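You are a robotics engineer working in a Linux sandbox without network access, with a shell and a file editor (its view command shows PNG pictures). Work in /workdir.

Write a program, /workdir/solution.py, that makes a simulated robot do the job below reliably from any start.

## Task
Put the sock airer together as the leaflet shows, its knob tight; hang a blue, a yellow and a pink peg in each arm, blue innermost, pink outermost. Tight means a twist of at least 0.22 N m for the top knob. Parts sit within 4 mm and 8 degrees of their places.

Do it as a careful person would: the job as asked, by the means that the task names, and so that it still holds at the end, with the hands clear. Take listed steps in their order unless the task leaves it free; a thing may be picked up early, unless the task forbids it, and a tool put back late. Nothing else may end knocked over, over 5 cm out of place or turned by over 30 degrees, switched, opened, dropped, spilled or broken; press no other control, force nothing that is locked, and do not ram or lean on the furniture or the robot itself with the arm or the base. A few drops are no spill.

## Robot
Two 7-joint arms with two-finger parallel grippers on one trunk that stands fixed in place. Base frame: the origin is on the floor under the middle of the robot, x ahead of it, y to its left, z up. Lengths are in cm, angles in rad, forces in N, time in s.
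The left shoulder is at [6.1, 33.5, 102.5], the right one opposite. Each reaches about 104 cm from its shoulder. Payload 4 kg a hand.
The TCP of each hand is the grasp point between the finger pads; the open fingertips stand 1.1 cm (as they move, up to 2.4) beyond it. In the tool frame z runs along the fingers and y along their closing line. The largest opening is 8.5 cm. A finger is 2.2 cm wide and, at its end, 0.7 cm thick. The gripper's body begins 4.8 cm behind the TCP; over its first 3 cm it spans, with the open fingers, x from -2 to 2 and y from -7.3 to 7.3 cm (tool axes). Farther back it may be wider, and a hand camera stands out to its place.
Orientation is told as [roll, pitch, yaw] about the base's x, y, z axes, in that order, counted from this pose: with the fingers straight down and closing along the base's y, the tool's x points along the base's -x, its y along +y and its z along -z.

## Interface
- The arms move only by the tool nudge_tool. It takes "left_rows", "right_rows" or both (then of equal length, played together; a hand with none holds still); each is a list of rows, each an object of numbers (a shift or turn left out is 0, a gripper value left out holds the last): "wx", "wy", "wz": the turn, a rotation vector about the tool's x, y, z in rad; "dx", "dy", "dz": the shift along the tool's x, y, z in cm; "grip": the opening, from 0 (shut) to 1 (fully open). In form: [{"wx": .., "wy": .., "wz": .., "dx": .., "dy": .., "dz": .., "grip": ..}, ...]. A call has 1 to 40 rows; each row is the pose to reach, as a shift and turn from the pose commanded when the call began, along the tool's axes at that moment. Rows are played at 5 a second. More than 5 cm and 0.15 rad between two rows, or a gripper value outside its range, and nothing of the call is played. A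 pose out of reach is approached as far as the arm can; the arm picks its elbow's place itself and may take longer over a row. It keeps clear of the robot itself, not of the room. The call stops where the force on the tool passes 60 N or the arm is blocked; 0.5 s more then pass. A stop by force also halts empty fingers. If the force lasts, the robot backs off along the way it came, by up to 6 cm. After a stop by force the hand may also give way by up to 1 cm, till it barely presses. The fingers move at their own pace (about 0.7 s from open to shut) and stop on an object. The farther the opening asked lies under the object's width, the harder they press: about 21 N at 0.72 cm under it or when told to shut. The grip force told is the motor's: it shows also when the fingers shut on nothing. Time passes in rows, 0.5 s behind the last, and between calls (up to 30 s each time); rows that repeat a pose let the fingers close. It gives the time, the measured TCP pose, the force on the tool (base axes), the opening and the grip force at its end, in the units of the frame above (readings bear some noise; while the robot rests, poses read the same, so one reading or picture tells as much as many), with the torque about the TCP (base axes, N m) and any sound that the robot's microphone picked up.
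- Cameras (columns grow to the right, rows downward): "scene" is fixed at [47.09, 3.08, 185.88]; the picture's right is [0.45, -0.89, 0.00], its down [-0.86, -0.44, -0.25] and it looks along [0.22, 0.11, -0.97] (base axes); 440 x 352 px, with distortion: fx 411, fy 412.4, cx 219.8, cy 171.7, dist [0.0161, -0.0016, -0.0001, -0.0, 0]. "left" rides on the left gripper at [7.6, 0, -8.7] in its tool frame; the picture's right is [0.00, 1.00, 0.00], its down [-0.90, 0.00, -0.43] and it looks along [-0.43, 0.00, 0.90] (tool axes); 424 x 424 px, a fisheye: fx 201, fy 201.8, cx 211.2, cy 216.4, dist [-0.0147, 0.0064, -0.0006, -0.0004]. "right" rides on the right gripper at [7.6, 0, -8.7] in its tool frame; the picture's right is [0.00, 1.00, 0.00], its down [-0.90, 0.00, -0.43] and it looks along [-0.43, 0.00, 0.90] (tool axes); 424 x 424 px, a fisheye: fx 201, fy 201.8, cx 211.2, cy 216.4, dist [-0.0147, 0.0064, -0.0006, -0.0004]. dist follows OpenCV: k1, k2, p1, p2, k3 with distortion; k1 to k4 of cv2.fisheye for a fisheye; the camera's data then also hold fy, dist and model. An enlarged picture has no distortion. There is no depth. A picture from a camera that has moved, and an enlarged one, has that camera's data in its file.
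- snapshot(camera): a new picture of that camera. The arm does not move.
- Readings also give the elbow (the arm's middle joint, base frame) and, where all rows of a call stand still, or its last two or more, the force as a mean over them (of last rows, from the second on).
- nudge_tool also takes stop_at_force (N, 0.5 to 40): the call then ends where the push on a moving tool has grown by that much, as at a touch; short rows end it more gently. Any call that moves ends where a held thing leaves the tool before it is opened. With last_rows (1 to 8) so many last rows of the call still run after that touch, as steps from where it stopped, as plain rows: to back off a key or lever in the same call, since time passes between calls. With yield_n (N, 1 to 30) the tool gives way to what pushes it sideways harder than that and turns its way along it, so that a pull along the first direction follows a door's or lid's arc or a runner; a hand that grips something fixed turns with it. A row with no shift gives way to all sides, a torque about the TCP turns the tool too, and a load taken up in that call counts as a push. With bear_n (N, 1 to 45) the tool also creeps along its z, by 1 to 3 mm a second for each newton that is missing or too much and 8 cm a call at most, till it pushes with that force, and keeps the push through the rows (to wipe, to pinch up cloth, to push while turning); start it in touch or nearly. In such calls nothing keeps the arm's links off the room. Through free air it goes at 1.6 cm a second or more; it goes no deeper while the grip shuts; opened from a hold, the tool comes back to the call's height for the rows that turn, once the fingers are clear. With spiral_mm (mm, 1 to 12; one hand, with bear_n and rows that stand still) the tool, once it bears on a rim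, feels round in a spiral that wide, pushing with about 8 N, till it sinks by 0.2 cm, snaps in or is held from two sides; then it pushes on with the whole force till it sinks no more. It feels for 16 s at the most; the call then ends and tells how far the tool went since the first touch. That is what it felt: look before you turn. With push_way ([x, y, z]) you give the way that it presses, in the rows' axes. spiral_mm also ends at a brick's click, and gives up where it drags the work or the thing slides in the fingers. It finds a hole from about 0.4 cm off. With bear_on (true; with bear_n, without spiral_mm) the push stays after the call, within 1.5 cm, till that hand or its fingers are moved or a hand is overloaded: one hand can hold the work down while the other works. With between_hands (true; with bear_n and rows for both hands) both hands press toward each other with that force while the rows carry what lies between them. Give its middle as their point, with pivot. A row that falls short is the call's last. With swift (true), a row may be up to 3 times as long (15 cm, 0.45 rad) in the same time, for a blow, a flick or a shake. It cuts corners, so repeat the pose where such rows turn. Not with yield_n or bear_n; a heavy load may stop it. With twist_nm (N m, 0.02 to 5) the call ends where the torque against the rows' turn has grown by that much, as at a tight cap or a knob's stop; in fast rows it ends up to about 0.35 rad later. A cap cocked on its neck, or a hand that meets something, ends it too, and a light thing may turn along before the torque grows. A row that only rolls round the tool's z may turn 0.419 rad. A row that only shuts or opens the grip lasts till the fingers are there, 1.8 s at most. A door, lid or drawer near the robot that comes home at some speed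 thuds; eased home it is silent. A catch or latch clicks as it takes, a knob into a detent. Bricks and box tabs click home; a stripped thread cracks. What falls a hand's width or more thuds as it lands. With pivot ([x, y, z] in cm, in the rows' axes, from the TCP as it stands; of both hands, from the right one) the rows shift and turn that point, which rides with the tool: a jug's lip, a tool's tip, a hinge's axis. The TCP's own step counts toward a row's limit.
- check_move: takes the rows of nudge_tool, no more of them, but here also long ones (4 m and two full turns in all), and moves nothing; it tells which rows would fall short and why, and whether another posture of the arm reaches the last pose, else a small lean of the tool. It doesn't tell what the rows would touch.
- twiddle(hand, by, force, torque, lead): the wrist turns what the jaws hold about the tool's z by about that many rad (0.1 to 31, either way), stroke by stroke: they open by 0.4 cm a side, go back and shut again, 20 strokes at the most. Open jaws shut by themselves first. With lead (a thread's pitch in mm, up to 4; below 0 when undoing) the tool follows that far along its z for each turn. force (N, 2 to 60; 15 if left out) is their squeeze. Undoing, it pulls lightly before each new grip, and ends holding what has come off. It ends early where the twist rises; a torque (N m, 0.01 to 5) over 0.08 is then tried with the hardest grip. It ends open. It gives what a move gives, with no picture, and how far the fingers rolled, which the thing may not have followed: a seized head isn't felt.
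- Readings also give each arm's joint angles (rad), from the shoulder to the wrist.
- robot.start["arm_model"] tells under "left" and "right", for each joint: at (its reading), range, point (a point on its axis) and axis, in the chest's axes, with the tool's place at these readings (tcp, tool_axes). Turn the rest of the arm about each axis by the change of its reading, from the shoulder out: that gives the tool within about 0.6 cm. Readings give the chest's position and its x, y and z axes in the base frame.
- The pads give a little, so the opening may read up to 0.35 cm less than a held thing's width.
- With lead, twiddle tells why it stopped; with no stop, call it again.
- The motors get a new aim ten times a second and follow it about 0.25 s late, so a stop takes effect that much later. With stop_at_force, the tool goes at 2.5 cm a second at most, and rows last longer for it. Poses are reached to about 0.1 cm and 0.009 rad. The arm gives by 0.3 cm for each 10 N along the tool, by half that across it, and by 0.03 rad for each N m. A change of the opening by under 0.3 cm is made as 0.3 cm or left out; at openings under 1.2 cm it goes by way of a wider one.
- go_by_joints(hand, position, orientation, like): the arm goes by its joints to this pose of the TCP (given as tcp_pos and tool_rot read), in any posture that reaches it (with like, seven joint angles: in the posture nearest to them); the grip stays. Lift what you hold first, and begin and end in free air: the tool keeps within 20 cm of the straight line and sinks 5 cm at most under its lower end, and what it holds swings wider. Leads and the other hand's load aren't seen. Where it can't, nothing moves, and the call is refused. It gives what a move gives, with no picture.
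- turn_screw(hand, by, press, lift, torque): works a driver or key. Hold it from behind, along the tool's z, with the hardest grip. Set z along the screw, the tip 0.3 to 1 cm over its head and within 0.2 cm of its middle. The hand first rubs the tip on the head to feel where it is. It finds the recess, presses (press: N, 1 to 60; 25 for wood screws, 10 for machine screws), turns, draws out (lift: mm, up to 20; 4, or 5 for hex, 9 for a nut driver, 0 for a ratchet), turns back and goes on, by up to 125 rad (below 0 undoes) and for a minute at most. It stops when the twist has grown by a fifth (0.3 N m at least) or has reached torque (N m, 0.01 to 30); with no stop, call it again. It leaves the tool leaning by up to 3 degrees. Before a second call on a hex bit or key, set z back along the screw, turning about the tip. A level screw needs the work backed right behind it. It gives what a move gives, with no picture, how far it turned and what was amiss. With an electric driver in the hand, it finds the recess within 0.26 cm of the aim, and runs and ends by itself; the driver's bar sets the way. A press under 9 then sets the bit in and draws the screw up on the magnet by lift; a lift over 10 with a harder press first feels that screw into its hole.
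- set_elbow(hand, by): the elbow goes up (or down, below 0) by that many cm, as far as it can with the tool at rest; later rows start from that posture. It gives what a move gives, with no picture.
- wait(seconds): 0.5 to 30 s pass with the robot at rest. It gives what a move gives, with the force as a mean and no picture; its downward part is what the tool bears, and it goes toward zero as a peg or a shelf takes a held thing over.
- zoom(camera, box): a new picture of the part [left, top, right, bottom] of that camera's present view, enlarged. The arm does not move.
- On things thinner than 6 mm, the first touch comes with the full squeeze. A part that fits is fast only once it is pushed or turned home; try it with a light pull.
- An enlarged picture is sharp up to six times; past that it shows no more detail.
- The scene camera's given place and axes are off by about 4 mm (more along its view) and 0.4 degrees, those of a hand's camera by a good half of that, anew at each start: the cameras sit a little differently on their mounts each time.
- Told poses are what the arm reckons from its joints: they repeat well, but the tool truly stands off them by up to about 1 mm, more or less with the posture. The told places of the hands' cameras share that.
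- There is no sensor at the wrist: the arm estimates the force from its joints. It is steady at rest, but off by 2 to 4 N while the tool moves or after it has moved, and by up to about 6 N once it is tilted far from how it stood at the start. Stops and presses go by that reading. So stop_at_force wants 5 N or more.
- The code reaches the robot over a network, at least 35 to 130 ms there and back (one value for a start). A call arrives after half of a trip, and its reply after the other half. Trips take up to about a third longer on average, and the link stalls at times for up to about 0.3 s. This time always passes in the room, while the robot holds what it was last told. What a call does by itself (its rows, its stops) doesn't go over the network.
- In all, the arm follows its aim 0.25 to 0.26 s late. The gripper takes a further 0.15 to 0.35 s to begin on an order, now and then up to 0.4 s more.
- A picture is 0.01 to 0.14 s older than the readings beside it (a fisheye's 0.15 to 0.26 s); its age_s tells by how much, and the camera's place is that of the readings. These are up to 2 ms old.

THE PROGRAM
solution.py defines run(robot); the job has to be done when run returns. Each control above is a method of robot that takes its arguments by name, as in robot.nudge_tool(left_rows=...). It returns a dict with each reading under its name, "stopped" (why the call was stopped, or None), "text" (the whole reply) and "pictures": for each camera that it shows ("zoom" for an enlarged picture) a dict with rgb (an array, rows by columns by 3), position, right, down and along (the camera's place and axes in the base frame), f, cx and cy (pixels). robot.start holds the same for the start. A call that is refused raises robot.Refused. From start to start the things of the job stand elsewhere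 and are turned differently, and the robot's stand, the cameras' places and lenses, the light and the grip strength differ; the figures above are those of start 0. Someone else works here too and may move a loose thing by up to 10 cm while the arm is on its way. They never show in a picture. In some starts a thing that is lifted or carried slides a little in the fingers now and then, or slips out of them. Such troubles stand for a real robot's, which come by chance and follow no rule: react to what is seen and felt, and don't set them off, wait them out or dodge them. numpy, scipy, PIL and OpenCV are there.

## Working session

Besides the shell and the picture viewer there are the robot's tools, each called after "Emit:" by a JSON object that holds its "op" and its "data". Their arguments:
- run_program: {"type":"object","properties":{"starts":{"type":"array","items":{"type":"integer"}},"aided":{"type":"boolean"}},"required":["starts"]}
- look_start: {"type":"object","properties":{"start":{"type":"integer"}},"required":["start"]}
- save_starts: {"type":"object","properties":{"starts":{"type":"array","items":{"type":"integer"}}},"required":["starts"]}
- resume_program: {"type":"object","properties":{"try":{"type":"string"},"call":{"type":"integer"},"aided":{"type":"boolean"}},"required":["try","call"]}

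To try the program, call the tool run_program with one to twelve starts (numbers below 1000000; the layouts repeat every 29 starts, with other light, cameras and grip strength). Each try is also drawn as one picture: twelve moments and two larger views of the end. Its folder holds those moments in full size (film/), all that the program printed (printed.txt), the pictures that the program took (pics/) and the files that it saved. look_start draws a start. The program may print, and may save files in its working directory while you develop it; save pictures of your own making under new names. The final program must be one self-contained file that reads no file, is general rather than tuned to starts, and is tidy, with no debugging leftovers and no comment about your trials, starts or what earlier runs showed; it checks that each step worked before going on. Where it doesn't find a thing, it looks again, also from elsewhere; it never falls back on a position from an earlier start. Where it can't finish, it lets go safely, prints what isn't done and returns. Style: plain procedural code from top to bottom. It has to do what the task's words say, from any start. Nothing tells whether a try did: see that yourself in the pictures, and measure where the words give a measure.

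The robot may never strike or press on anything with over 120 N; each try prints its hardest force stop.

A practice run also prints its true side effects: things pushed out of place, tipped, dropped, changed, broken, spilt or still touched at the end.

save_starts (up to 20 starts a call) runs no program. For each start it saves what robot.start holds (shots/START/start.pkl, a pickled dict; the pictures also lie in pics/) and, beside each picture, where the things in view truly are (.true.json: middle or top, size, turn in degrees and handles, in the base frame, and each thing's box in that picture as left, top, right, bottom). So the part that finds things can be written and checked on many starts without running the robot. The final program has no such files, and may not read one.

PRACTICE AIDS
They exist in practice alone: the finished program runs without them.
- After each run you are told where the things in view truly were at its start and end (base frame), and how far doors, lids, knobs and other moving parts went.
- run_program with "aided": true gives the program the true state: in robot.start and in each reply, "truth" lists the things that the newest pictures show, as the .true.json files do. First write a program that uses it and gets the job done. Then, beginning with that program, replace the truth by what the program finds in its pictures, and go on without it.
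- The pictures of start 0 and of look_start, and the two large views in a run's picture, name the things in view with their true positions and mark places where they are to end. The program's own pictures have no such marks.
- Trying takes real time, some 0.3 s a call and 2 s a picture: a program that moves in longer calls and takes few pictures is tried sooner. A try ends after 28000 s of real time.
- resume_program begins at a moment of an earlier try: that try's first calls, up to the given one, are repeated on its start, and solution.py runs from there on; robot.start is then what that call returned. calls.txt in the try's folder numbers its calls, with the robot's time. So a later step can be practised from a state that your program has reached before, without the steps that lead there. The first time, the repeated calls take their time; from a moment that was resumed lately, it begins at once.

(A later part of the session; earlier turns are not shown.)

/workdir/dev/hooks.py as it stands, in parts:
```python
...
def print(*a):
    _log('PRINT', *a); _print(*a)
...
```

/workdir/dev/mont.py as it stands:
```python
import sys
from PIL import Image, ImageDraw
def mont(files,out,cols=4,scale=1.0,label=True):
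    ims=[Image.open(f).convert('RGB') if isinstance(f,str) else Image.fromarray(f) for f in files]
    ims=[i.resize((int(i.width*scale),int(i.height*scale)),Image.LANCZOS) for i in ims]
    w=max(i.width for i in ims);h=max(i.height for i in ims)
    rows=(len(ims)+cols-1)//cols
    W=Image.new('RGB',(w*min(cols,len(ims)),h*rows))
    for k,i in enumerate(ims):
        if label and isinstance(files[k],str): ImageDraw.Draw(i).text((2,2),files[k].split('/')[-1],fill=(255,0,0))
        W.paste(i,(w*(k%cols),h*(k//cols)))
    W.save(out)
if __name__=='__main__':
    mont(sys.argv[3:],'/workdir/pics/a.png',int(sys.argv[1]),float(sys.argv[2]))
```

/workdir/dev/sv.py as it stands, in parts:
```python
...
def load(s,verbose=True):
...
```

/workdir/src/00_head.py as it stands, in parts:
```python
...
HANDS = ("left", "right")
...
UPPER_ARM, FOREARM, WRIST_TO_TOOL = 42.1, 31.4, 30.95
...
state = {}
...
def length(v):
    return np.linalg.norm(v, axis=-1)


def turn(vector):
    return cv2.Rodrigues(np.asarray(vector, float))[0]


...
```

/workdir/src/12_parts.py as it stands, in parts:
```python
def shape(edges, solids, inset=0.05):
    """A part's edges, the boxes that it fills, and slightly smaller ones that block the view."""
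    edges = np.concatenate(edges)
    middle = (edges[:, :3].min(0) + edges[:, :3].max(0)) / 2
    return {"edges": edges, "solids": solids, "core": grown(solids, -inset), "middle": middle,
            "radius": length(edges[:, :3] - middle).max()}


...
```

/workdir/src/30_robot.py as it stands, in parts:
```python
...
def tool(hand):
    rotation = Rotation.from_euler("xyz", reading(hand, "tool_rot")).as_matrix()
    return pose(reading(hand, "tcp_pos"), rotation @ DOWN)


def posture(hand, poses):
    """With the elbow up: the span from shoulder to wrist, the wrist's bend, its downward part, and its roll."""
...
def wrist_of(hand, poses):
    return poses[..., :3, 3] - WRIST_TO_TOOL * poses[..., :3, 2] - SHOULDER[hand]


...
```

View /workdir/pics/a.png

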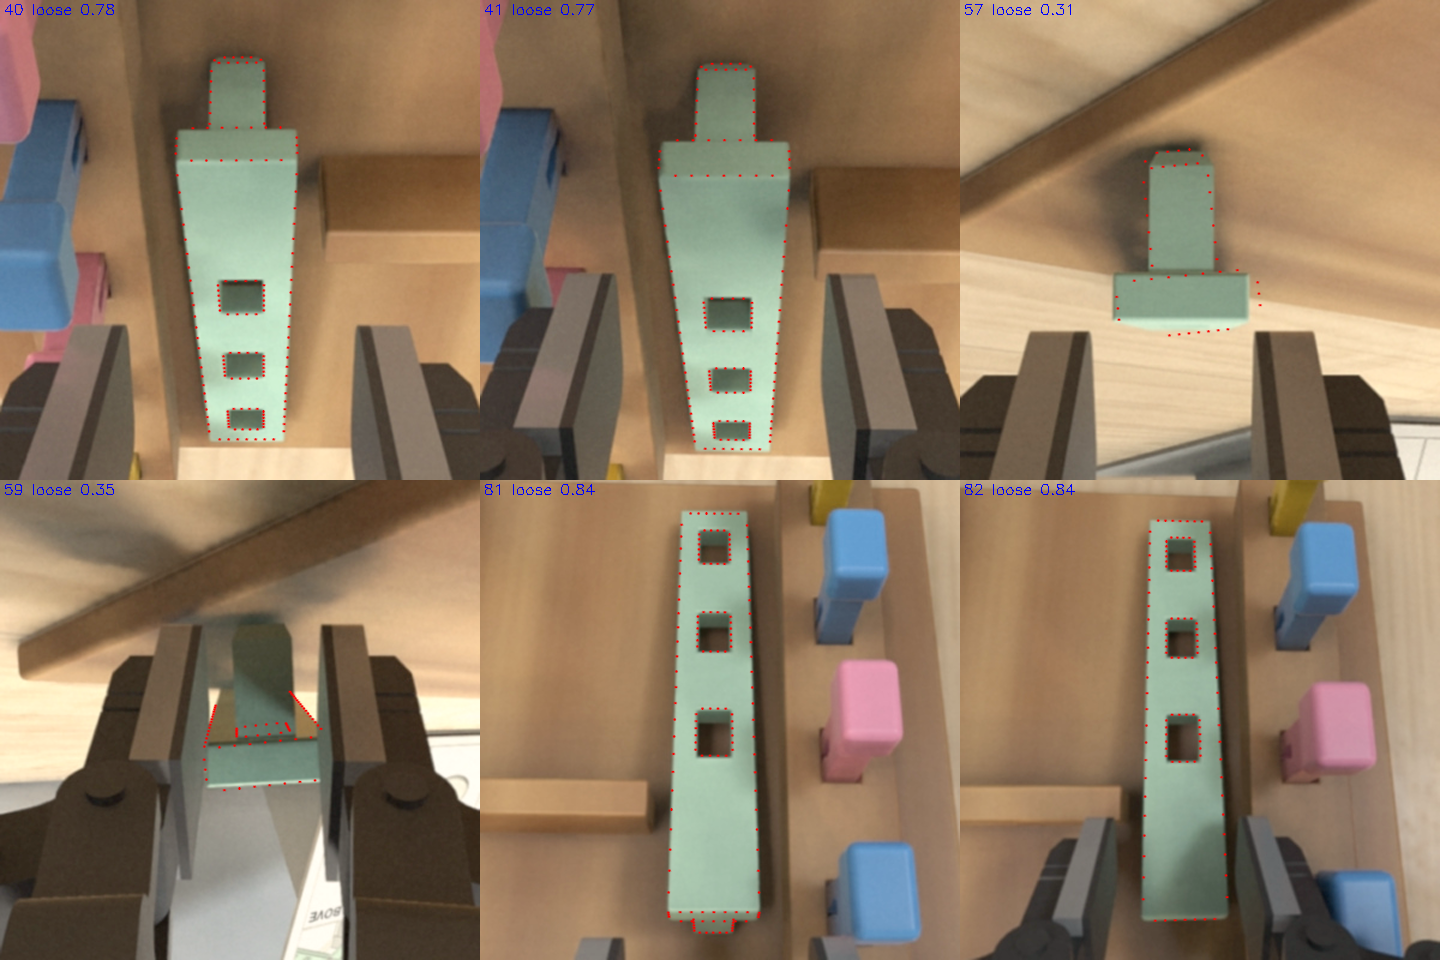

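```bash
cd /workdir && cat dev/lib.py | head -60; cat > dev/j2.py <<'E'
from lib import *
import glob
np.set_printoptions(precision=2,suppress=True,linewidth=200)
def plain(hand, goal):
    wrist = wrist_of(hand, goal); span = length(wrist)
    elbow = np.arccos(np.clip((span**2-UPPER_ARM**2-FOREARM**2)/(2*UPPER_ARM*FOREARM),-1,1))
    lift = np.arccos(wrist[2]/span) - np.arctan2(FOREARM*np.sin(elbow), UPPER_ARM+FOREARM*np.cos(elbow))
    heading=np.arctan2(wrist[1],wrist[0])
    local=(turn(Z*heading)@turn(Y*(lift+elbow))).T@goal[:3,:3]
    a,b,c=Rotation.from_matrix(local).as_euler('ZYZ')
    return np.array([heading,lift,0,elbow,a,b,c])
for r in sys.argv[1:]:
    z=pickle.load(open(f'/workdir/runs/{r}/z.pkl','rb'))
    for c,s in z['states'][:14]:
        state['reading']=R=pickle.loads(s)['reading']
        print(c,*[f"{np.array(R[h+'_joint angles'])} {plain(h,tool(h))} {float(posture(h,tool(h))[3]):.2f} |" for h in HANDS])
E
cd dev && python j2.py 021_start31
```

```text
import glob,pickle,sys,time,json
import numpy as np
np.set_printoptions(precision=3,suppress=True,linewidth=170)
for _f in sorted(glob.glob('/workdir/src/[0-9]*.py')):
    exec(compile(open(_f).read(),_f,'exec'))
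sys.path.insert(0,'/workdir/dev')
from mont import mont
def zp(n): return pickle.load(open(glob.glob(f'/workdir/runs/{n}*')[0]+'/z.pkl','rb'))
def asview(p):
    return dict(rgb=cv2.GaussianBlur(p['rgb'].astype('f4'),(0,0),0.8),raw=p['rgb'],pose=pose(p['position'],Rotation.from_matrix(np.array([p['right'],p['down'],p['along']]).T).as_matrix()),f=p['f'],centre=np.array([p['cx'],p['cy']]),blockers=np.zeros((0,15)))
def draw(view,items,s=2,gamma=0.8):
    im=cv2.resize((255*(np.clip(view.get('raw',view['rgb']),0,255)/255.)**gamma).astype('u1'),None,fx=s,fy=s,interpolation=cv2.INTER_CUBIC)
    for k,(model,T) in enumerate(items):
        _,px,n,o,_=visible_edges(model,T,view)
        for u,oo in zip(px,o): cv2.circle(im,tuple(np.round(((u+.5)*s-.5)*16).astype(int)),int(9*s),[(255,0,0),(0,0,255),(0,255,255)][k%3],-1,cv2.LINE_AA,4)
    return im
def tpose(t): return pose(t['centre'],turn(Z*t['yaw']*DEG))
def zs(name):
    z=pickle.load(open(f'/workdir/runs/{name}/z.pkl','rb'))
    for v in z.values(): v['rgb']=v['rgb'].astype('f4')
    return z
def u8(v): return np.clip(v['rgb'],0,255).astype('u1')
def wire(im,view,solids,s=1,col=(0,255,255),off=(0,0)):
    for c in corners(solids):
        p=((project(view,c)-off+.5)*s-.5)
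        for i in range(8):
            for b in (1,2,4):
                if not i&b: cv2.line(im,tuple(np.round(p[i]*16).astype(int)),tuple(np.round(p[i|b]*16).astype(int)),col,1,cv2.LINE_AA,4)
    return im
def sub(view,c,r):
    u=project(view,np.array(c,float)); k=length(project(view,c+view['pose'][:3,0])-u); lo=np.maximum(u-r*k,0).astype(int); hi=(u+r*k).astype(int)
    return {**view,'rgb':view['rgb'][lo[1]:hi[1],lo[0]:hi[0]],'centre':view['centre']-lo}
54 [-1.15 -0.03  0.09  1.83  0.    1.34  0.  ] [ 1.24 -0.04  0.    1.84 -0.    1.34  3.14] -0.00 | [-0.15  0.43 -0.52  1.71  0.42  0.59 -0.34] [ 0.23  0.38  0.    1.73  0.    0.55 -3.14] 0.00 |
73 [ 0.14  0.92 -0.43  1.3   0.4   1.   -0.37] [-0.37  0.87  0.    1.31 -0.    0.95  3.04] -0.11 | [-0.9  -0.02 -0.17  1.82  0.    1.35  0.01] [-0.71 -0.04  0.    1.83 -0.01  1.35 -3.13] 0.01 |
98 [ 0.1   0.61 -0.45  1.55  0.42  0.81 -0.45] [-0.39  0.56  0.    1.56  0.05  0.76  2.97] -0.16 | [-0.9  -0.02 -0.17  1.82  0.    1.35  0.01] [-0.71 -0.04  0.    1.83 -0.01  1.35 -3.13] 0.01 |
129 [-1.08 -0.03  0.17  1.83  0.01  1.34  0.  ] [ 1.25 -0.03  0.    1.84  0.    1.34 -3.14] 0.00 | [ 0.42  0.98 -0.65  0.77  0.41  1.27  0.47] [0.63 0.91 0.   0.78 0.17 1.25 2.43] -0.68 |
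159 [ 0.16  0.67 -0.29  1.19  0.1   1.3  -0.14] [-0.32  0.65  0.    1.19 -0.08  1.3   3.12] -0.04 | [-0.88 -0.03 -0.14  1.82  0.    1.35  0.01] [-0.72 -0.04  0.    1.83 -0.01  1.35 -3.13] 0.01 |
187 [ 0.29  0.77 -0.36  1.04  0.5   1.46  1.18] [-0.46  0.74  0.    1.05  0.26  1.41 -1.83] 1.36 | [-0.88 -0.03 -0.14  1.82  0.    1.35  0.01] [-0.72 -0.04  0.    1.83 -0.01  1.35 -3.13] 0.01 |
217 [ 0.29  0.6  -0.12  1.37  0.13  0.86 -0.2 ] [-0.38  0.6   0.    1.37  0.04  0.85  3.  ] -0.13 | [-0.88 -0.03 -0.14  1.82  0.    1.35  0.01] [-0.72 -0.04  0.    1.83 -0.01  1.35 -3.13] 0.01 |
247 [-0.75 -0.04  0.47  1.83  0.02  1.35 -0.02] [ 1.24 -0.04  0.    1.83  0.    1.35  3.14] -0.01 | [ 0.37  0.9  -0.59  0.85  0.33  1.28  0.53] [0.59 0.84 0.   0.86 0.18 1.27 2.38] -0.73 |
330 [ 0.24  0.73 -0.27  1.04  0.18  1.39 -0.09] [-0.37  0.72  0.    1.05 -0.    1.38 -3.13] 0.01 | [-0.61 -0.03  0.11  1.81  0.01  1.35  0.01] [-0.72 -0.03  0.    1.82 -0.    1.35 -3.14] 0.01 |
374 [ 0.23  0.55 -0.23  1.37  0.14  1.2  -0.17] [-0.38  0.54  0.    1.37  0.    1.2   3.07] -0.07 | [-0.61 -0.03  0.11  1.81  0.01  1.35  0.01] [-0.72 -0.03  0.    1.82 -0.    1.35 -3.14] 0.01 |
402 [ 0.34  0.71  0.19  1.06 -0.12  1.38 -1.46] [-0.26  0.71  0.    1.05  0.    1.37  1.59] -1.55 | [-0.61 -0.03  0.11  1.81  0.01  1.35  0.01] [-0.72 -0.03  0.    1.82 -0.    1.35 -3.14] 0.01 |
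437 [ 0.3   0.66 -0.1   1.2   0.1   1.01 -0.13] [-0.37  0.66  0.    1.2   0.02  1.01  3.05] -0.09 | [-0.61 -0.03  0.12  1.81  0.01  1.35  0.01] [-0.72 -0.03  0.    1.82 -0.    1.35 -3.14] 0.01 |
490 [-0.75 -0.04  0.48  1.83  0.02  1.35 -0.01] [ 1.24 -0.03  0.    1.83  0.    1.35 -3.14] 0.00 | [ 0.34  0.73 -0.38  1.12  0.08  1.09  0.65] [0.54 0.7  0.   1.12 0.22 1.11 2.32] -0.78 |
522 [ 0.3   0.71  0.24  1.07 -0.16  1.36 -1.37] [-0.2   0.71  0.    1.06 -0.    1.35  1.66] -1.49 | [-0.5  -0.04  0.22  1.84  0.01  1.34  0.  ] [-0.72 -0.04  0.    1.84 -0.    1.34 -3.14] 0.00 |
```

```bash
cd /workdir && dev/lg 021_start35 0 2000 200 | grep -E "PRINT|STEP|survey|way hub" | tail -32; ls runs/021_start35; grep -n "60 N\|passed\|blocked" runs/021_start56/log.txt | cut -c1-250
```

```text
 255 280 STEP 7 hub 1 real 800 cpu 158
 255 280 way hub left cost 0.8 g373 at [-0.39 0. 1.87] z [0.26 0. -0.97] y [-0. -1. -0.] hold 0.2
 266 317 way hub left cost 0.6 g0 at [-0.41 -0.01 1.95] z [0.26 0. -0.97] y [0. -1. -0.] hold 0.2
 283 343 STEP 8 arm 4 real 869 cpu 165
 311 386 STEP 9 arm 3 real 925 cpu 172
 338 428 STEP 10 arm 2 real 985 cpu 179
 369 478 STEP 11 arm 1 real 1048 cpu 188
 399 524 STEP 12 knob 1 real 1109 cpu 196
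 482 814 STEP 13 blue peg 4 real 1449 cpu 205
 514 864 STEP 14 blue peg 3 real 1511 cpu 211
 545 909 STEP 15 blue peg 2 real 1582 cpu 216
 579 957 STEP 16 blue peg 1 real 1659 cpu 222
 609 1004 STEP 17 yellow peg 4 real 1727 cpu 226
 639 1051 STEP 18 yellow peg 3 real 1801 cpu 231
 669 1096 STEP 19 yellow peg 2 real 1873 cpu 235
 705 1147 STEP 20 yellow peg 1 real 1959 cpu 242
 735 1195 STEP 21 pink peg 4 real 2034 cpu 246
 767 1245 STEP 22 pink peg 3 real 2122 cpu 252
 801 1301 PRINT Trying again: the arm is not where it was put.
 802 1306 PRINT Trying again: the pink peg left the left hand.
 832 1313 survey s191 scene cpu 20 missing ['pink peg']
 842 1345 survey s192 left cpu 2 missing ['pink peg']
 849 1352 survey s193 left cpu 3 missing []
 849 1352 STEP 23 pink peg 3 real 2351 cpu 287
 864 1382 PRINT Trying again: the arm is not where it was put.
 869 1401 PRINT Trying again: the left hand did not get where it was sent.
 899 1414 survey s198 scene cpu 19 missing []
 899 1414 STEP 24 pink peg 3 real 2445 cpu 313
 902 1443 PRINT Trying again: the arm is not where it was put.
 932 1453 survey s200 scene cpu 18 missing []
 932 1453 STEP 25 pink peg 3 real 2514 cpu 335
 935 1480 PRINT ~~~~^^^^^^^^^^^^^^^^^^^^^^^^^^^^^^^^^^^^^^^^^^^^
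calls.txt
film
film.png
log.txt
printed.txt
s1.jpg
s17.jpg
s18.jpg
s19.jpg
s191.jpg
s191.pkl
s192.jpg
s192.pkl
s193.jpg
s198.jpg
s2.jpg
s2.pkl
s20.jpg
s200.jpg
s22.jpg
s3.jpg
s3.pkl
solution.py
z.pkl
445: 786   1281   ! nudge_tool right stopped in row 9 (right hand): the force on the tool passed its limit at 85 N (the readings are from after the stop); the commanded pose is now the measured one None  [81.92, -32.17, 92.96] F [-1.1, -1.9, 4.2] M [
```

```bash
cd /workdir && dev/lg 021_start35 0 262 200 | grep -E "PRINT|STEP|survey|hub"; dev/lg 021_start56 755 830 220 | grep -v " load "; python - <<'E'
import cv2,numpy as np
ims=[cv2.imread(f'runs/021_start35/s{k}.jpg') for k in (1,2,3,17)]
print([i.shape for i in ims])
cv2.imwrite('pics/a.png',np.vstack([np.hstack([cv2.resize(i,(800,800),interpolation=cv2.INTER_AREA) if i.shape[0]==800 else cv2.resize(i[350:1600,350:1600],(800,800),interpolation=cv2.INTER_AREA) for i in ims[k:k+2]]) for k in (0,2)]))
E
```

```text
 30 16 survey s1 scene cpu 49 missing []
 41 56 survey s2 left cpu 5 missing ['arm']
 54 77 survey s3 right cpu 6 missing ['arm']
 54 77 STEP 0 foot 1 real 431 cpu 69
 76 125 STEP 1 post 1 real 491 cpu 75
 101 164 STEP 2 hub 1 real 542 cpu 81
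 101 164 way hub left cost inf g0 at [0. 0.29 -1.57] z [0. 0.87 0.5] y [1. 0. 0.] hold 1.8
 101 164 PRINT Trying again: no hand can take the hub.
 129 172 survey s17 scene cpu 14 missing []
 129 172 STEP 3 hub 1 real 588 cpu 97
 129 172 way hub left cost inf g0 at [0. 0.29 -1.57] z [0. 0.87 0.5] y [1. 0. 0.] hold 1.8
 129 172 PRINT Trying again: no hand can take the hub.
 159 195 survey s18 scene cpu 13 missing []
 159 195 STEP 4 hub 1 real 635 cpu 112
 159 195 way hub left cost inf g0 at [0. 0.29 -1.57] z [0. 0.87 0.5] y [1. 0. 0.] hold 1.8
 159 195 PRINT Trying again: no hand can take the hub.
 189 217 survey s19 scene cpu 13 missing []
 189 217 STEP 5 hub 1 real 691 cpu 128
 189 217 way hub left cost inf g0 at [0. 0.29 -1.57] z [0. 0.87 0.5] y [1. 0. 0.] hold 1.8
 189 217 PRINT Trying again: no hand can take the hub.
 219 240 survey s20 scene cpu 13 missing []
 219 240 STEP 6 hub 1 real 739 cpu 143
 219 240 way hub left cost 2.6 g146 at [0. 1.31 0.97] z [0. -0.87 -0.5] y [1. 0. 0.] hold 0.1
 226 270 v21 loose left q0.47 e2.7 hub#4 [78.49 27.07 76.46] y176.5 t90.1 ERR [-0.51 -1.53 2.46] y0 t90
 226 270 PRINT Trying again: the hub is not where it was.
 255 280 survey s22 scene cpu 12 missing []
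 255 280 STEP 7 hub 1 real 800 cpu 158
 255 280 way hub left cost 0.8 g373 at [-0.39 0. 1.87] z [0.26 0. -0.97] y [-0. -1. -0.] hold 0.2
 258 305 v23 loose left q0.93 e26.3 hub#4 [79. 28.59 74.] y-3.5 t0.0 ERR [-0. -0.01 -0.] y0 t0
 776 1246 survey s174 scene cpu 7 missing []
 776 1246 STEP 20 yellow peg 1 real 2172 cpu 255
 776 1246 way yellow peg right cost 0.4 g0 at [0.04 0. 1.28] z [0.01 0. -1.] y [0. 1. 0.] hold 0.2
 777 1259 SHORT right [61.41 -46.45 99.28] [60.05 -47.96 106.21] angle 0.03 [0.23 1.05 1.85 0.99 1.87 -2.05 -3.06] [65.11 1.54 1. 0.57] clock: 1259.4 left_tcp_pos: [34.98, 35.86, 106.55] left_tool_rot: [0.002, 0.002, -3.
 777 1259 route right n [8, 4, 14] room 1.8 (2.5 1.8) strain [0.6, 1.2, 1.2] cpu 0.1
 778 1260 SHORT right [60.05 -47.96 112.] [59.84 -48.04 107.02] angle 0.01 [0.23 1.04 1.86 0.98 1.88 -2.06 -3.06] [65.32 1.56 1. 0.56] clock: 1260.3 left_tcp_pos: [34.97, 35.86, 106.55] left_tool_rot: [0.002, 0.002, -3.0
 779 1260 REFUSED go_by_joints the robot refused: it found no way there; nothing moved
 779 1260 PRINT Trying again: the robot refused: it found no way there; nothing moved.
 781 1264 route right n [7, 59, 38] room -4.1 (2.5 -1.4) strain [0.5, 1.5, 0.6] cpu 0.6
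 782 1265 SHORT right [81.69 -33.01 76.36] [59.64 -48.07 107.96] angle 1.69 [0.23 1.01 1.84 0.97 1.9 -2.05 -3.06] [65.47 1.57 1. 0.55] clock: 1265.2 left_tcp_pos: [31.25, 47.86, 106.51] left_tool_rot: [-0.002, -0.003, -2
 782 1265 route right n [7, 59, 38] room -4.1 (2.5 -1.4) strain [0.4, 1.5, 0.6] cpu 0.1
 783 1266 SHORT right [59.64 -48.07 112.] [59.45 -48.07 108.85] angle 0.01 [0.23 1. 1.85 0.95 1.91 -2.06 -3.06] [65.69 1.59 1. 0.55] clock: 1266.1 left_tcp_pos: [31.26, 47.86, 106.52] left_tool_rot: [-0.002, -0.003, -2.6
 784 1277 ! go_by_joints right None None [81.7, -32.97, 112.01] F [1.3, -3.1, -0.4] M [-0.02, 0.14, 0.6]
 786 1281 ! row 9 the force on the tool passed its limit at 85 N (the readings are from after the stop); the commanded pose is now the measured one None [81.92, -32.17, 92.96] F [-1.1, -1.9, 4.2] M [-0.12, 0.89, 0.49]
 786 1281 SHORT right [81.69 -33.01 76.36] [81.92 -32.17 92.96] angle 0.05 [-0. 1.02 -0.02 1.83 -0. -1.22 0.03] [45.62 1.23 -0.94 0.02] clock: 1280.9 left_tcp_pos: [31.26, 47.87, 106.52] left_tool_rot: [-0.002, -0.003, -
 786 1281 PRINT Trying again: the right hand did not get where it was sent.
 788 1284 route right n [22, 59, 16] room -1.6 (-1.6 2.5) strain [0.8, 1.5, 0.0] cpu 0.6
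 789 1292 SHORT right [34.08 -62.86 98.] [34.05 -63.12 96.47] angle 0.03 [-1.16 0.08 -0.32 2.23 -0.05 0.34 0.09] [33.18 0.33 0.32 -0.09] clock: 1291.5 left_tcp_pos: [34.96, 35.83, 106.52] left_tool_rot: [0.0, -0.005, -3.
 789 1292 route right n [18, 5, 16] room 2.5 (2.5 2.5) strain [0.3, 0.0, 0.0] cpu 0.1
 791 1295 ! go_by_joints right None None [31.77, -60.48, 111.99] F [-0.1, -2.1, 1.0] M [0.2, -0.06, 0.16]
 820 1298 survey s175 scene cpu 7 missing []
 820 1298 STEP 21 yellow peg 1 real 2269 cpu 267
 820 1298 way yellow peg right cost 0.4 g0 at [0.04 0. 1.28] z [0.01 0. -1.] y [0. 1. 0.] hold 0.2
 823 1314 v176 host right q0.81 e20.8 arm#19 [60.84 -49.82 89.31] y-44.9 t0.1 ERR [0.04 -0.02 0.01] y0 t0
[(1960, 1960, 3), (800, 800, 3), (800, 800, 3), (1960, 1960, 3)]
```

View /workdir/pics/a.png

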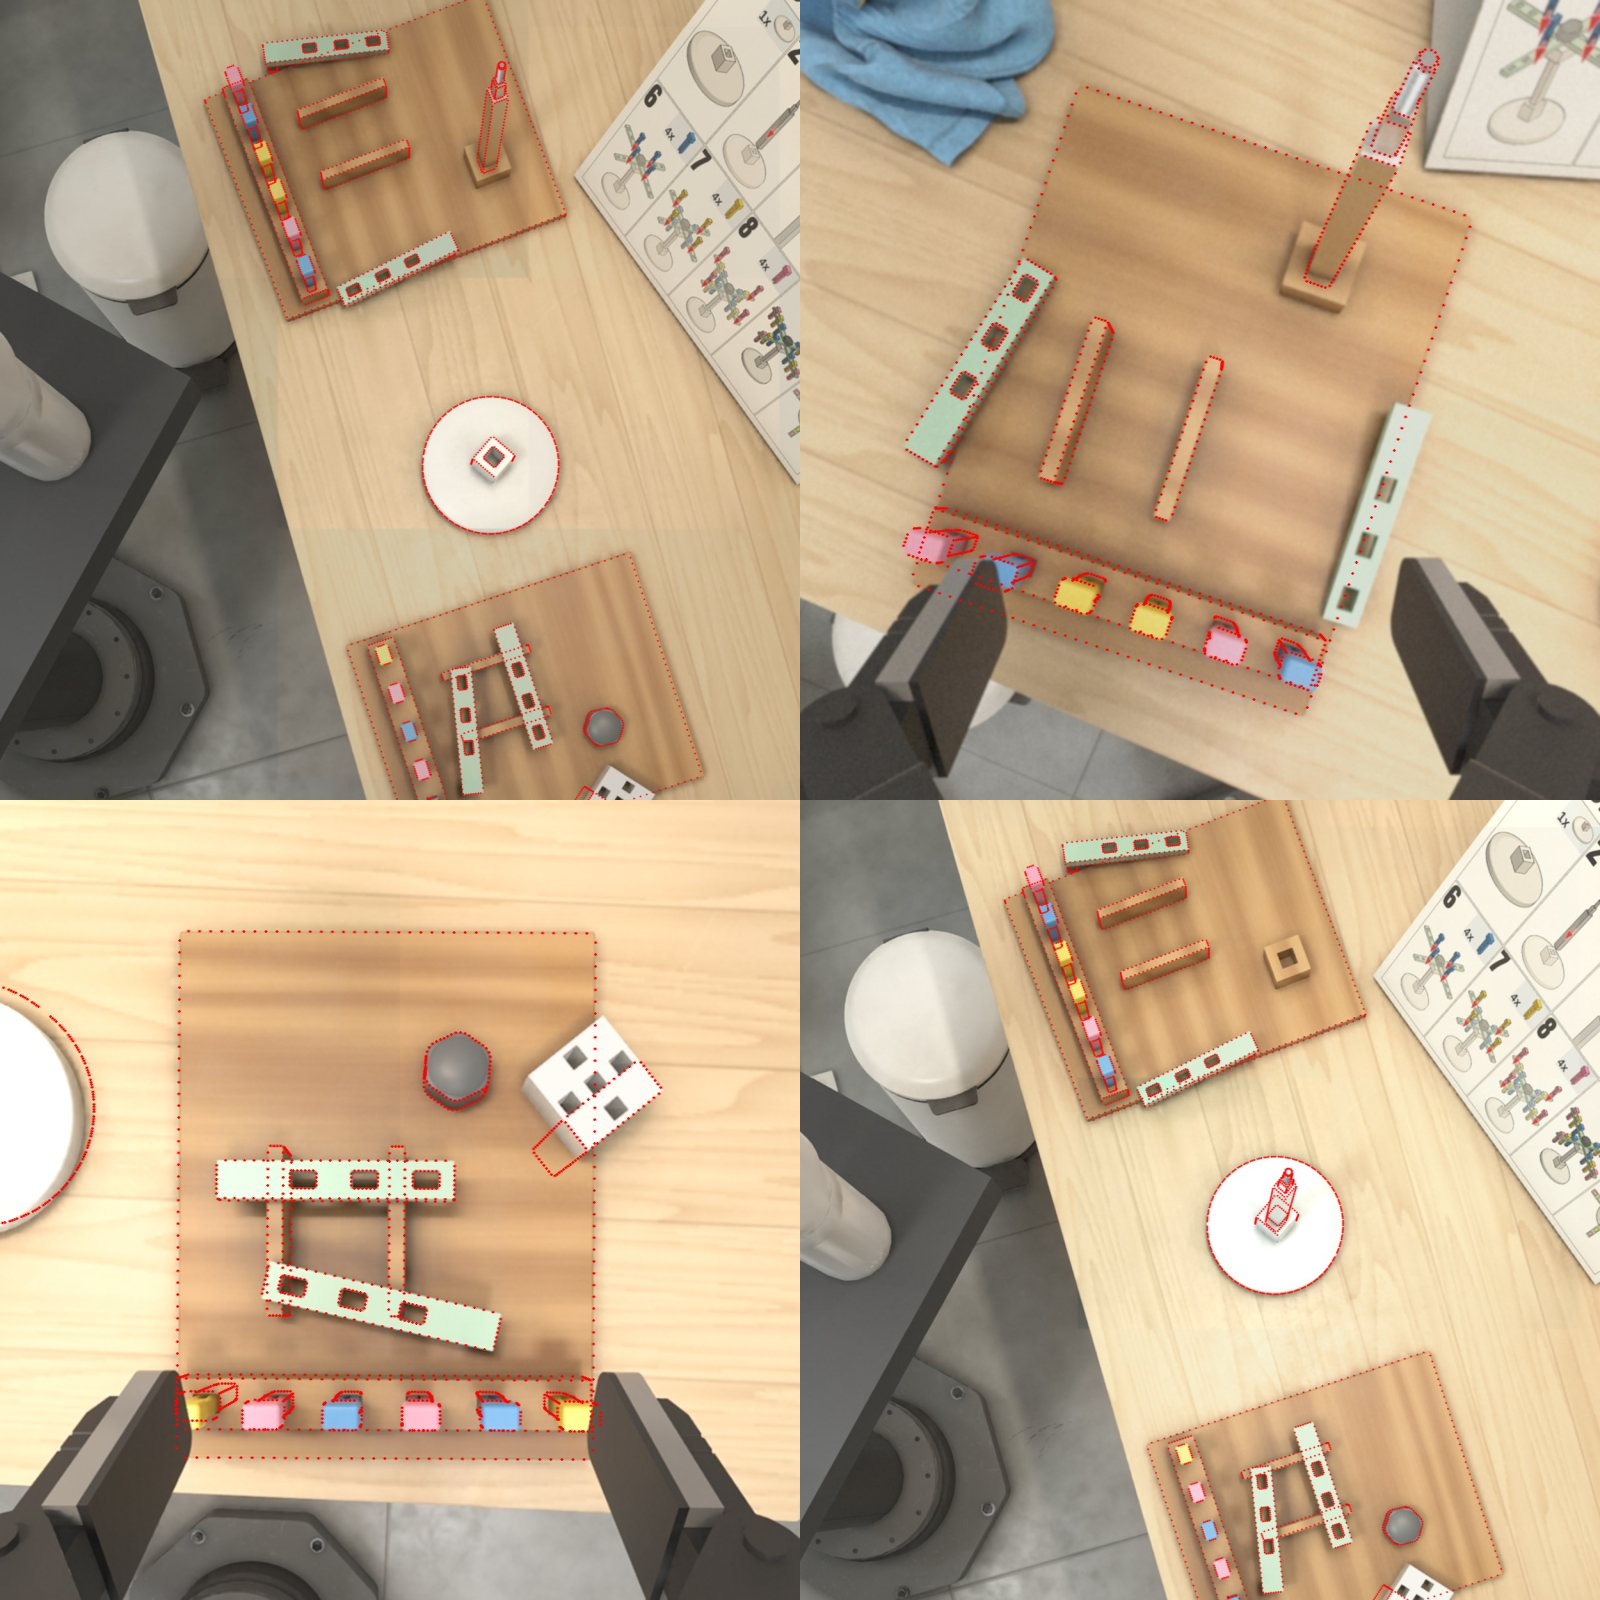

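```bash
cd /workdir && for s in 31 4 44; do echo == $s; awk '/STEP 0/{p=1} /STEP 1/{exit} p' runs/021_start$s/log.txt | sed -E 's/ +/ /g' | cut -c1-200; done; sed -n 55,75p runs/021_start31/calls.txt | cut -c1-200; cat dev/sv.py | head -40; ls runs/021_*/s*.pkl | wc -l
```

```text
== 31
 54 84 STEP 0 foot 1 real 400 cpu 64
 54 84 way foot left cost 0.1 g7 at [0. 0. 4.81] z [ 0. 0. -1.] y [-1. -0. -0.] hold 0.0
 60 110 v4 loose left q0.85 e25.6 foot#2 [67.02 12.6 74.6 ] y101.5 t0.0 ERR [ 0.02 -0. -0. ] y0 t0
 64 118 press None left [ 0. -0.02 -0. ] F [ 0. -0.5 0.9] 
 65 118 v5 loose left q0.87 e24.1 foot#2 [67.01 12.54 74.6 ] y101.2 t0.0 ERR [ 0.01 -0.06 0. ] y0 t0
 68 122 v6 load left q0.82 e21.6 foot#2 [66.92 12.64 74.63] y101.3 t0.3 ERR [0.02 0.04 0.03] y0 t0
 68 122 moved in hand [-0.01 -0.01 -0.02] [ 0.07 0.32 -0.01] op 3.2
 73 131 v7 loose left q0.88 e26.3 foot#2 [60.68 12.4 74.6 ] y75.0 t0.0 ERR [-0.02 0. 0. ] y-0 t0
== 4
 54 83 STEP 0 foot 1 real 478 cpu 84
 54 83 way foot left cost 0.6 g19 at [-0.48 0. 4.91] z [ 0.26 0. -0.97] y [-0. -1. -0.] hold 0.0
 60 116 v4 loose left q0.89 e24.9 foot#2 [71.82 9.81 74.6 ] y-2.8 t0.0 ERR [0.02 0.01 0. ] y-1 t0
 60 116 way foot left cost 0.6 g19 at [-0.48 0. 4.91] z [ 0.26 0. -0.97] y [-0. -1. -0.] hold 0.0
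 63 120 v5 loose left q0.87 e24.1 foot#2 [71.83 9.78 74.6 ] y-1.9 t0.0 ERR [ 0.03 -0.02 0. ] y0 t0
 67 127 press None left [-0.02 0.02 0.01] F [-0.9 2.2 0.2] 
 68 127 v6 loose left q0.85 e23.6 foot#2 [71.8 9.8 74.61] y-1.9 t0.0 ERR [-0. -0. 0.01] y0 t0
 71 131 v7 load left q0.88 e24.8 foot#2 [71.77 9.81 74.62] y-2.0 t0.1 ERR [0.07 0.01 0.02] y-0 t0
 71 131 moved in hand [ 0. -0. -0.] [-0.17 0.29 -0.07] op 3.2
 73 137 SHORT left [60.85 13.25 76.91] [61.14 13.03 78.23] angle 0.02 [ 0.15 0.83 -0.32 1.64 0.52 0.48 -0.44] [50.71 0.43 0.42 -0.03] clock: 136.9 left_tcp_pos: [61.14, 13.03, 78.23] left_tool_rot: [0
 73 137 PRINT Trying again: the left hand did not get where it was sent.
 74 142 SHORT left [70.59 40.42 98. ] [70.8 40.12 96.78] angle 0.04 [-0.32 0.61 -0.36 1.42 0.37 0.71 -0.25] [55.84 0.67 0.62 -0.01] clock: 141.8 left_tcp_pos: [70.8, 40.12, 96.78] left_tool_rot: [-0.0
 74 142 route left n [18, 3, 16] room 2.5 (2.5 2.5) strain [0.0, 0.0, 0.0] cpu 0.1
 76 147 ! go_by_joints left None None [67.35, 40.13, 111.96] F [-1.0, 1.8, -14.8] M [-0.36, 0.27, -0.02]
 105 152 survey s8 scene cpu 19 missing []
== 44
 54 87 STEP 0 foot 1 real 437 cpu 70
 54 87 way foot left cost 0.8 g19 at [-0.48 0. 4.91] z [ 0.26 0. -0.97] y [-0. -1. -0.] hold 0.0
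 60 113 v4 loose left q0.83 e23.2 foot#2 [76.26 23.19 74.61] y-46.1 t0.0 ERR [ 0.06 -0.01 0.01] y-1 t0
 60 113 way foot left cost 0.8 g19 at [-0.48 0. 4.91] z [ 0.26 0. -0.97] y [-0. -1. -0.] hold 0.0
 63 116 v5 loose left q0.87 e23.8 foot#2 [76.26 23.18 74.61] y-45.0 t0.0 ERR [ 0.06 -0.02 0.01] y-0 t0
 67 124 press None left [-0.02 0.01 0.05] F [-0.8 1.5 2. ] 
 68 124 v6 loose left q0.59 e10.3 foot#2 [76.3 23.21 74.61] y-45.0 t0.0 ERR [0.1 0.01 0.01] y-0 t0
 71 128 v7 load left q0.84 e22.3 foot#2 [76.07 23.2 74.64] y-45.1 t0.2 ERR [0.07 0. 0.04] y-0 t0
 71 128 moved in hand [-0.02 0.01 -0.04] [-0.18 0.35 -0.06] op 3.2
 72 132 SHORT left [66.45 22.79 77.58] [67.25 22.71 78.77] angle 0.02 [-0.27 1.04 -0.65 1.26 0.39 0.89 1.06] [59.38 0.87 0.72 1.46] clock: 132.0 left_tcp_pos: [67.25, 22.71, 78.77] left_tool_rot: [-0.
 72 132 PRINT Trying again: the left hand did not get where it was sent.
 100 139 survey s8 scene cpu 13 missing []
55 99.0 s nudge_tool
56 100.4 s nudge_tool
57 106.9 s nudge_tool
58 108.3 s nudge_tool
59 109.9 s nudge_tool
60 110.0 s zoom
61 112.6 s nudge_tool
62 113.8 s nudge_tool
63 115.0 s nudge_tool
64 117.6 s nudge_tool
65 117.7 s zoom
66 119.9 s nudge_tool
67 121.5 s nudge_tool
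68 121.6 s zoom
69 125.7 s nudge_tool
70 127.1 s nudge_tool
71 128.9 s nudge_tool
72 130.9 s nudge_tool
73 131.0 s zoom
74 138.0 s nudge_tool
75 139.3 s nudge_tool
from lib import *
import lib
def setup(v):
    state['reading']={}
    for h in HANDS:
        T=v['tool'][h]; state['reading'].update({h+'_tcp_pos':T[:3,3],h+'_tool_rot':Rotation.from_matrix(T[:3,:3]@DOWN).as_euler('xyz'),h+'_opening':v['opening'][h],h+'_elbow':SHOULDER[h]+40*Z})
def report(T):
    o=[]
    for t in state['things']:
        if t['status']=='missing': o.append('MISSING '+t['name']); continue
        c=[u for u in T if t['kind'] in u['name'] and (t['kind']!='peg' or t['colour'] in u['name'])]
        m=apply(t['pose'],{'arm':(0,0,-1),'peg':(0,0,-3),'post':(0,0,8.95),'foot':(0,0,2.6)}.get(t['kind'],(0,0,0)))
        s='%s %.2f'%(t['name'][:4],t['quality'])
        if c:
            u=min(c,key=lambda u:length(u['centre']-m)); e=length(u['centre']-m)
            if t['kind']=='peg' and e>3: continue
            s+=' e%.2f'%e
            if t['kind'] in('arm','hub'): s+=' t%d/%d'%(np.arccos(np.clip(t['pose'][2,2],-1,1))/DEG+.5,u['tilt'])
            if t['kind']=='arm': s+=' y%d'%((np.arctan2(t['pose'][1,0],t['pose'][0,0])/DEG-u['yaw']+180)%360-180)
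        if t['kind']=='knob': s+=' z%.2f t%d'%(m[2],np.arccos(np.clip(t['pose'][2,2],-1,1))/DEG+.5)
        if t['kind']=='peg': o.append((t['quality'],e))
        elif t['kind'] in ('arm','knob'): o.append(s)
    p=np.array([x for x in o if not isinstance(x,str)])
    print(' | '.join(x for x in o if isinstance(x,str)),'| pegs %.2f e%.2f'%(p[:,0].min(),p[:,1].max()) if len(p) else '')
def load(s,verbose=True):
    z=zs(f'017_start{s}'); T=z['scene']['truth']; list_things(); state['gains']={c:np.ones(3,'f4') for c in('scene',)+HANDS}
    v=z['scene']; setup(v); c=dict(v,rgb=v['rgb'][588:1372,588:1372].copy()); balance(c,1); v['rgb']*=state['gains']['scene']
    t=time.time(); survey(v); print(s,'scene %.0fs'%(time.time()-t),[t['name'] for t in things('missing')],'min q %.2f'%min(t['quality'] for t in things('loose')))
    if verbose: report(T)
    ims=[]
    for h in HANDS:
        f,v=z['fingers_'+h],z['board_'+h]; setup(v); balance(v,1); f['rgb']*=state['gains'][h]
        _,q,W=locate(SHAPES['fingers'],[f['tool'][h]],f,tinted(f,'any'),.7,(.3,.3,.3,.005,.005,.005),f['pose'])
        v['pose']=f['tool'][h]@inverse(W)@v['pose']; survey(v)
        
        ims.append(draw(screened(v,*state['things']),[(SHAPES[t['kind']],t['pose']) for t in things('loose')],1))
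    report(T); pickle.dump(state['things'],open(f'/tmp/things{s}.pkl','wb')); return ims
if __name__=='__main__':
    o=[]
    for s in sys.argv[2:]: o+=load(int(s),int(sys.argv[1]))
15
```

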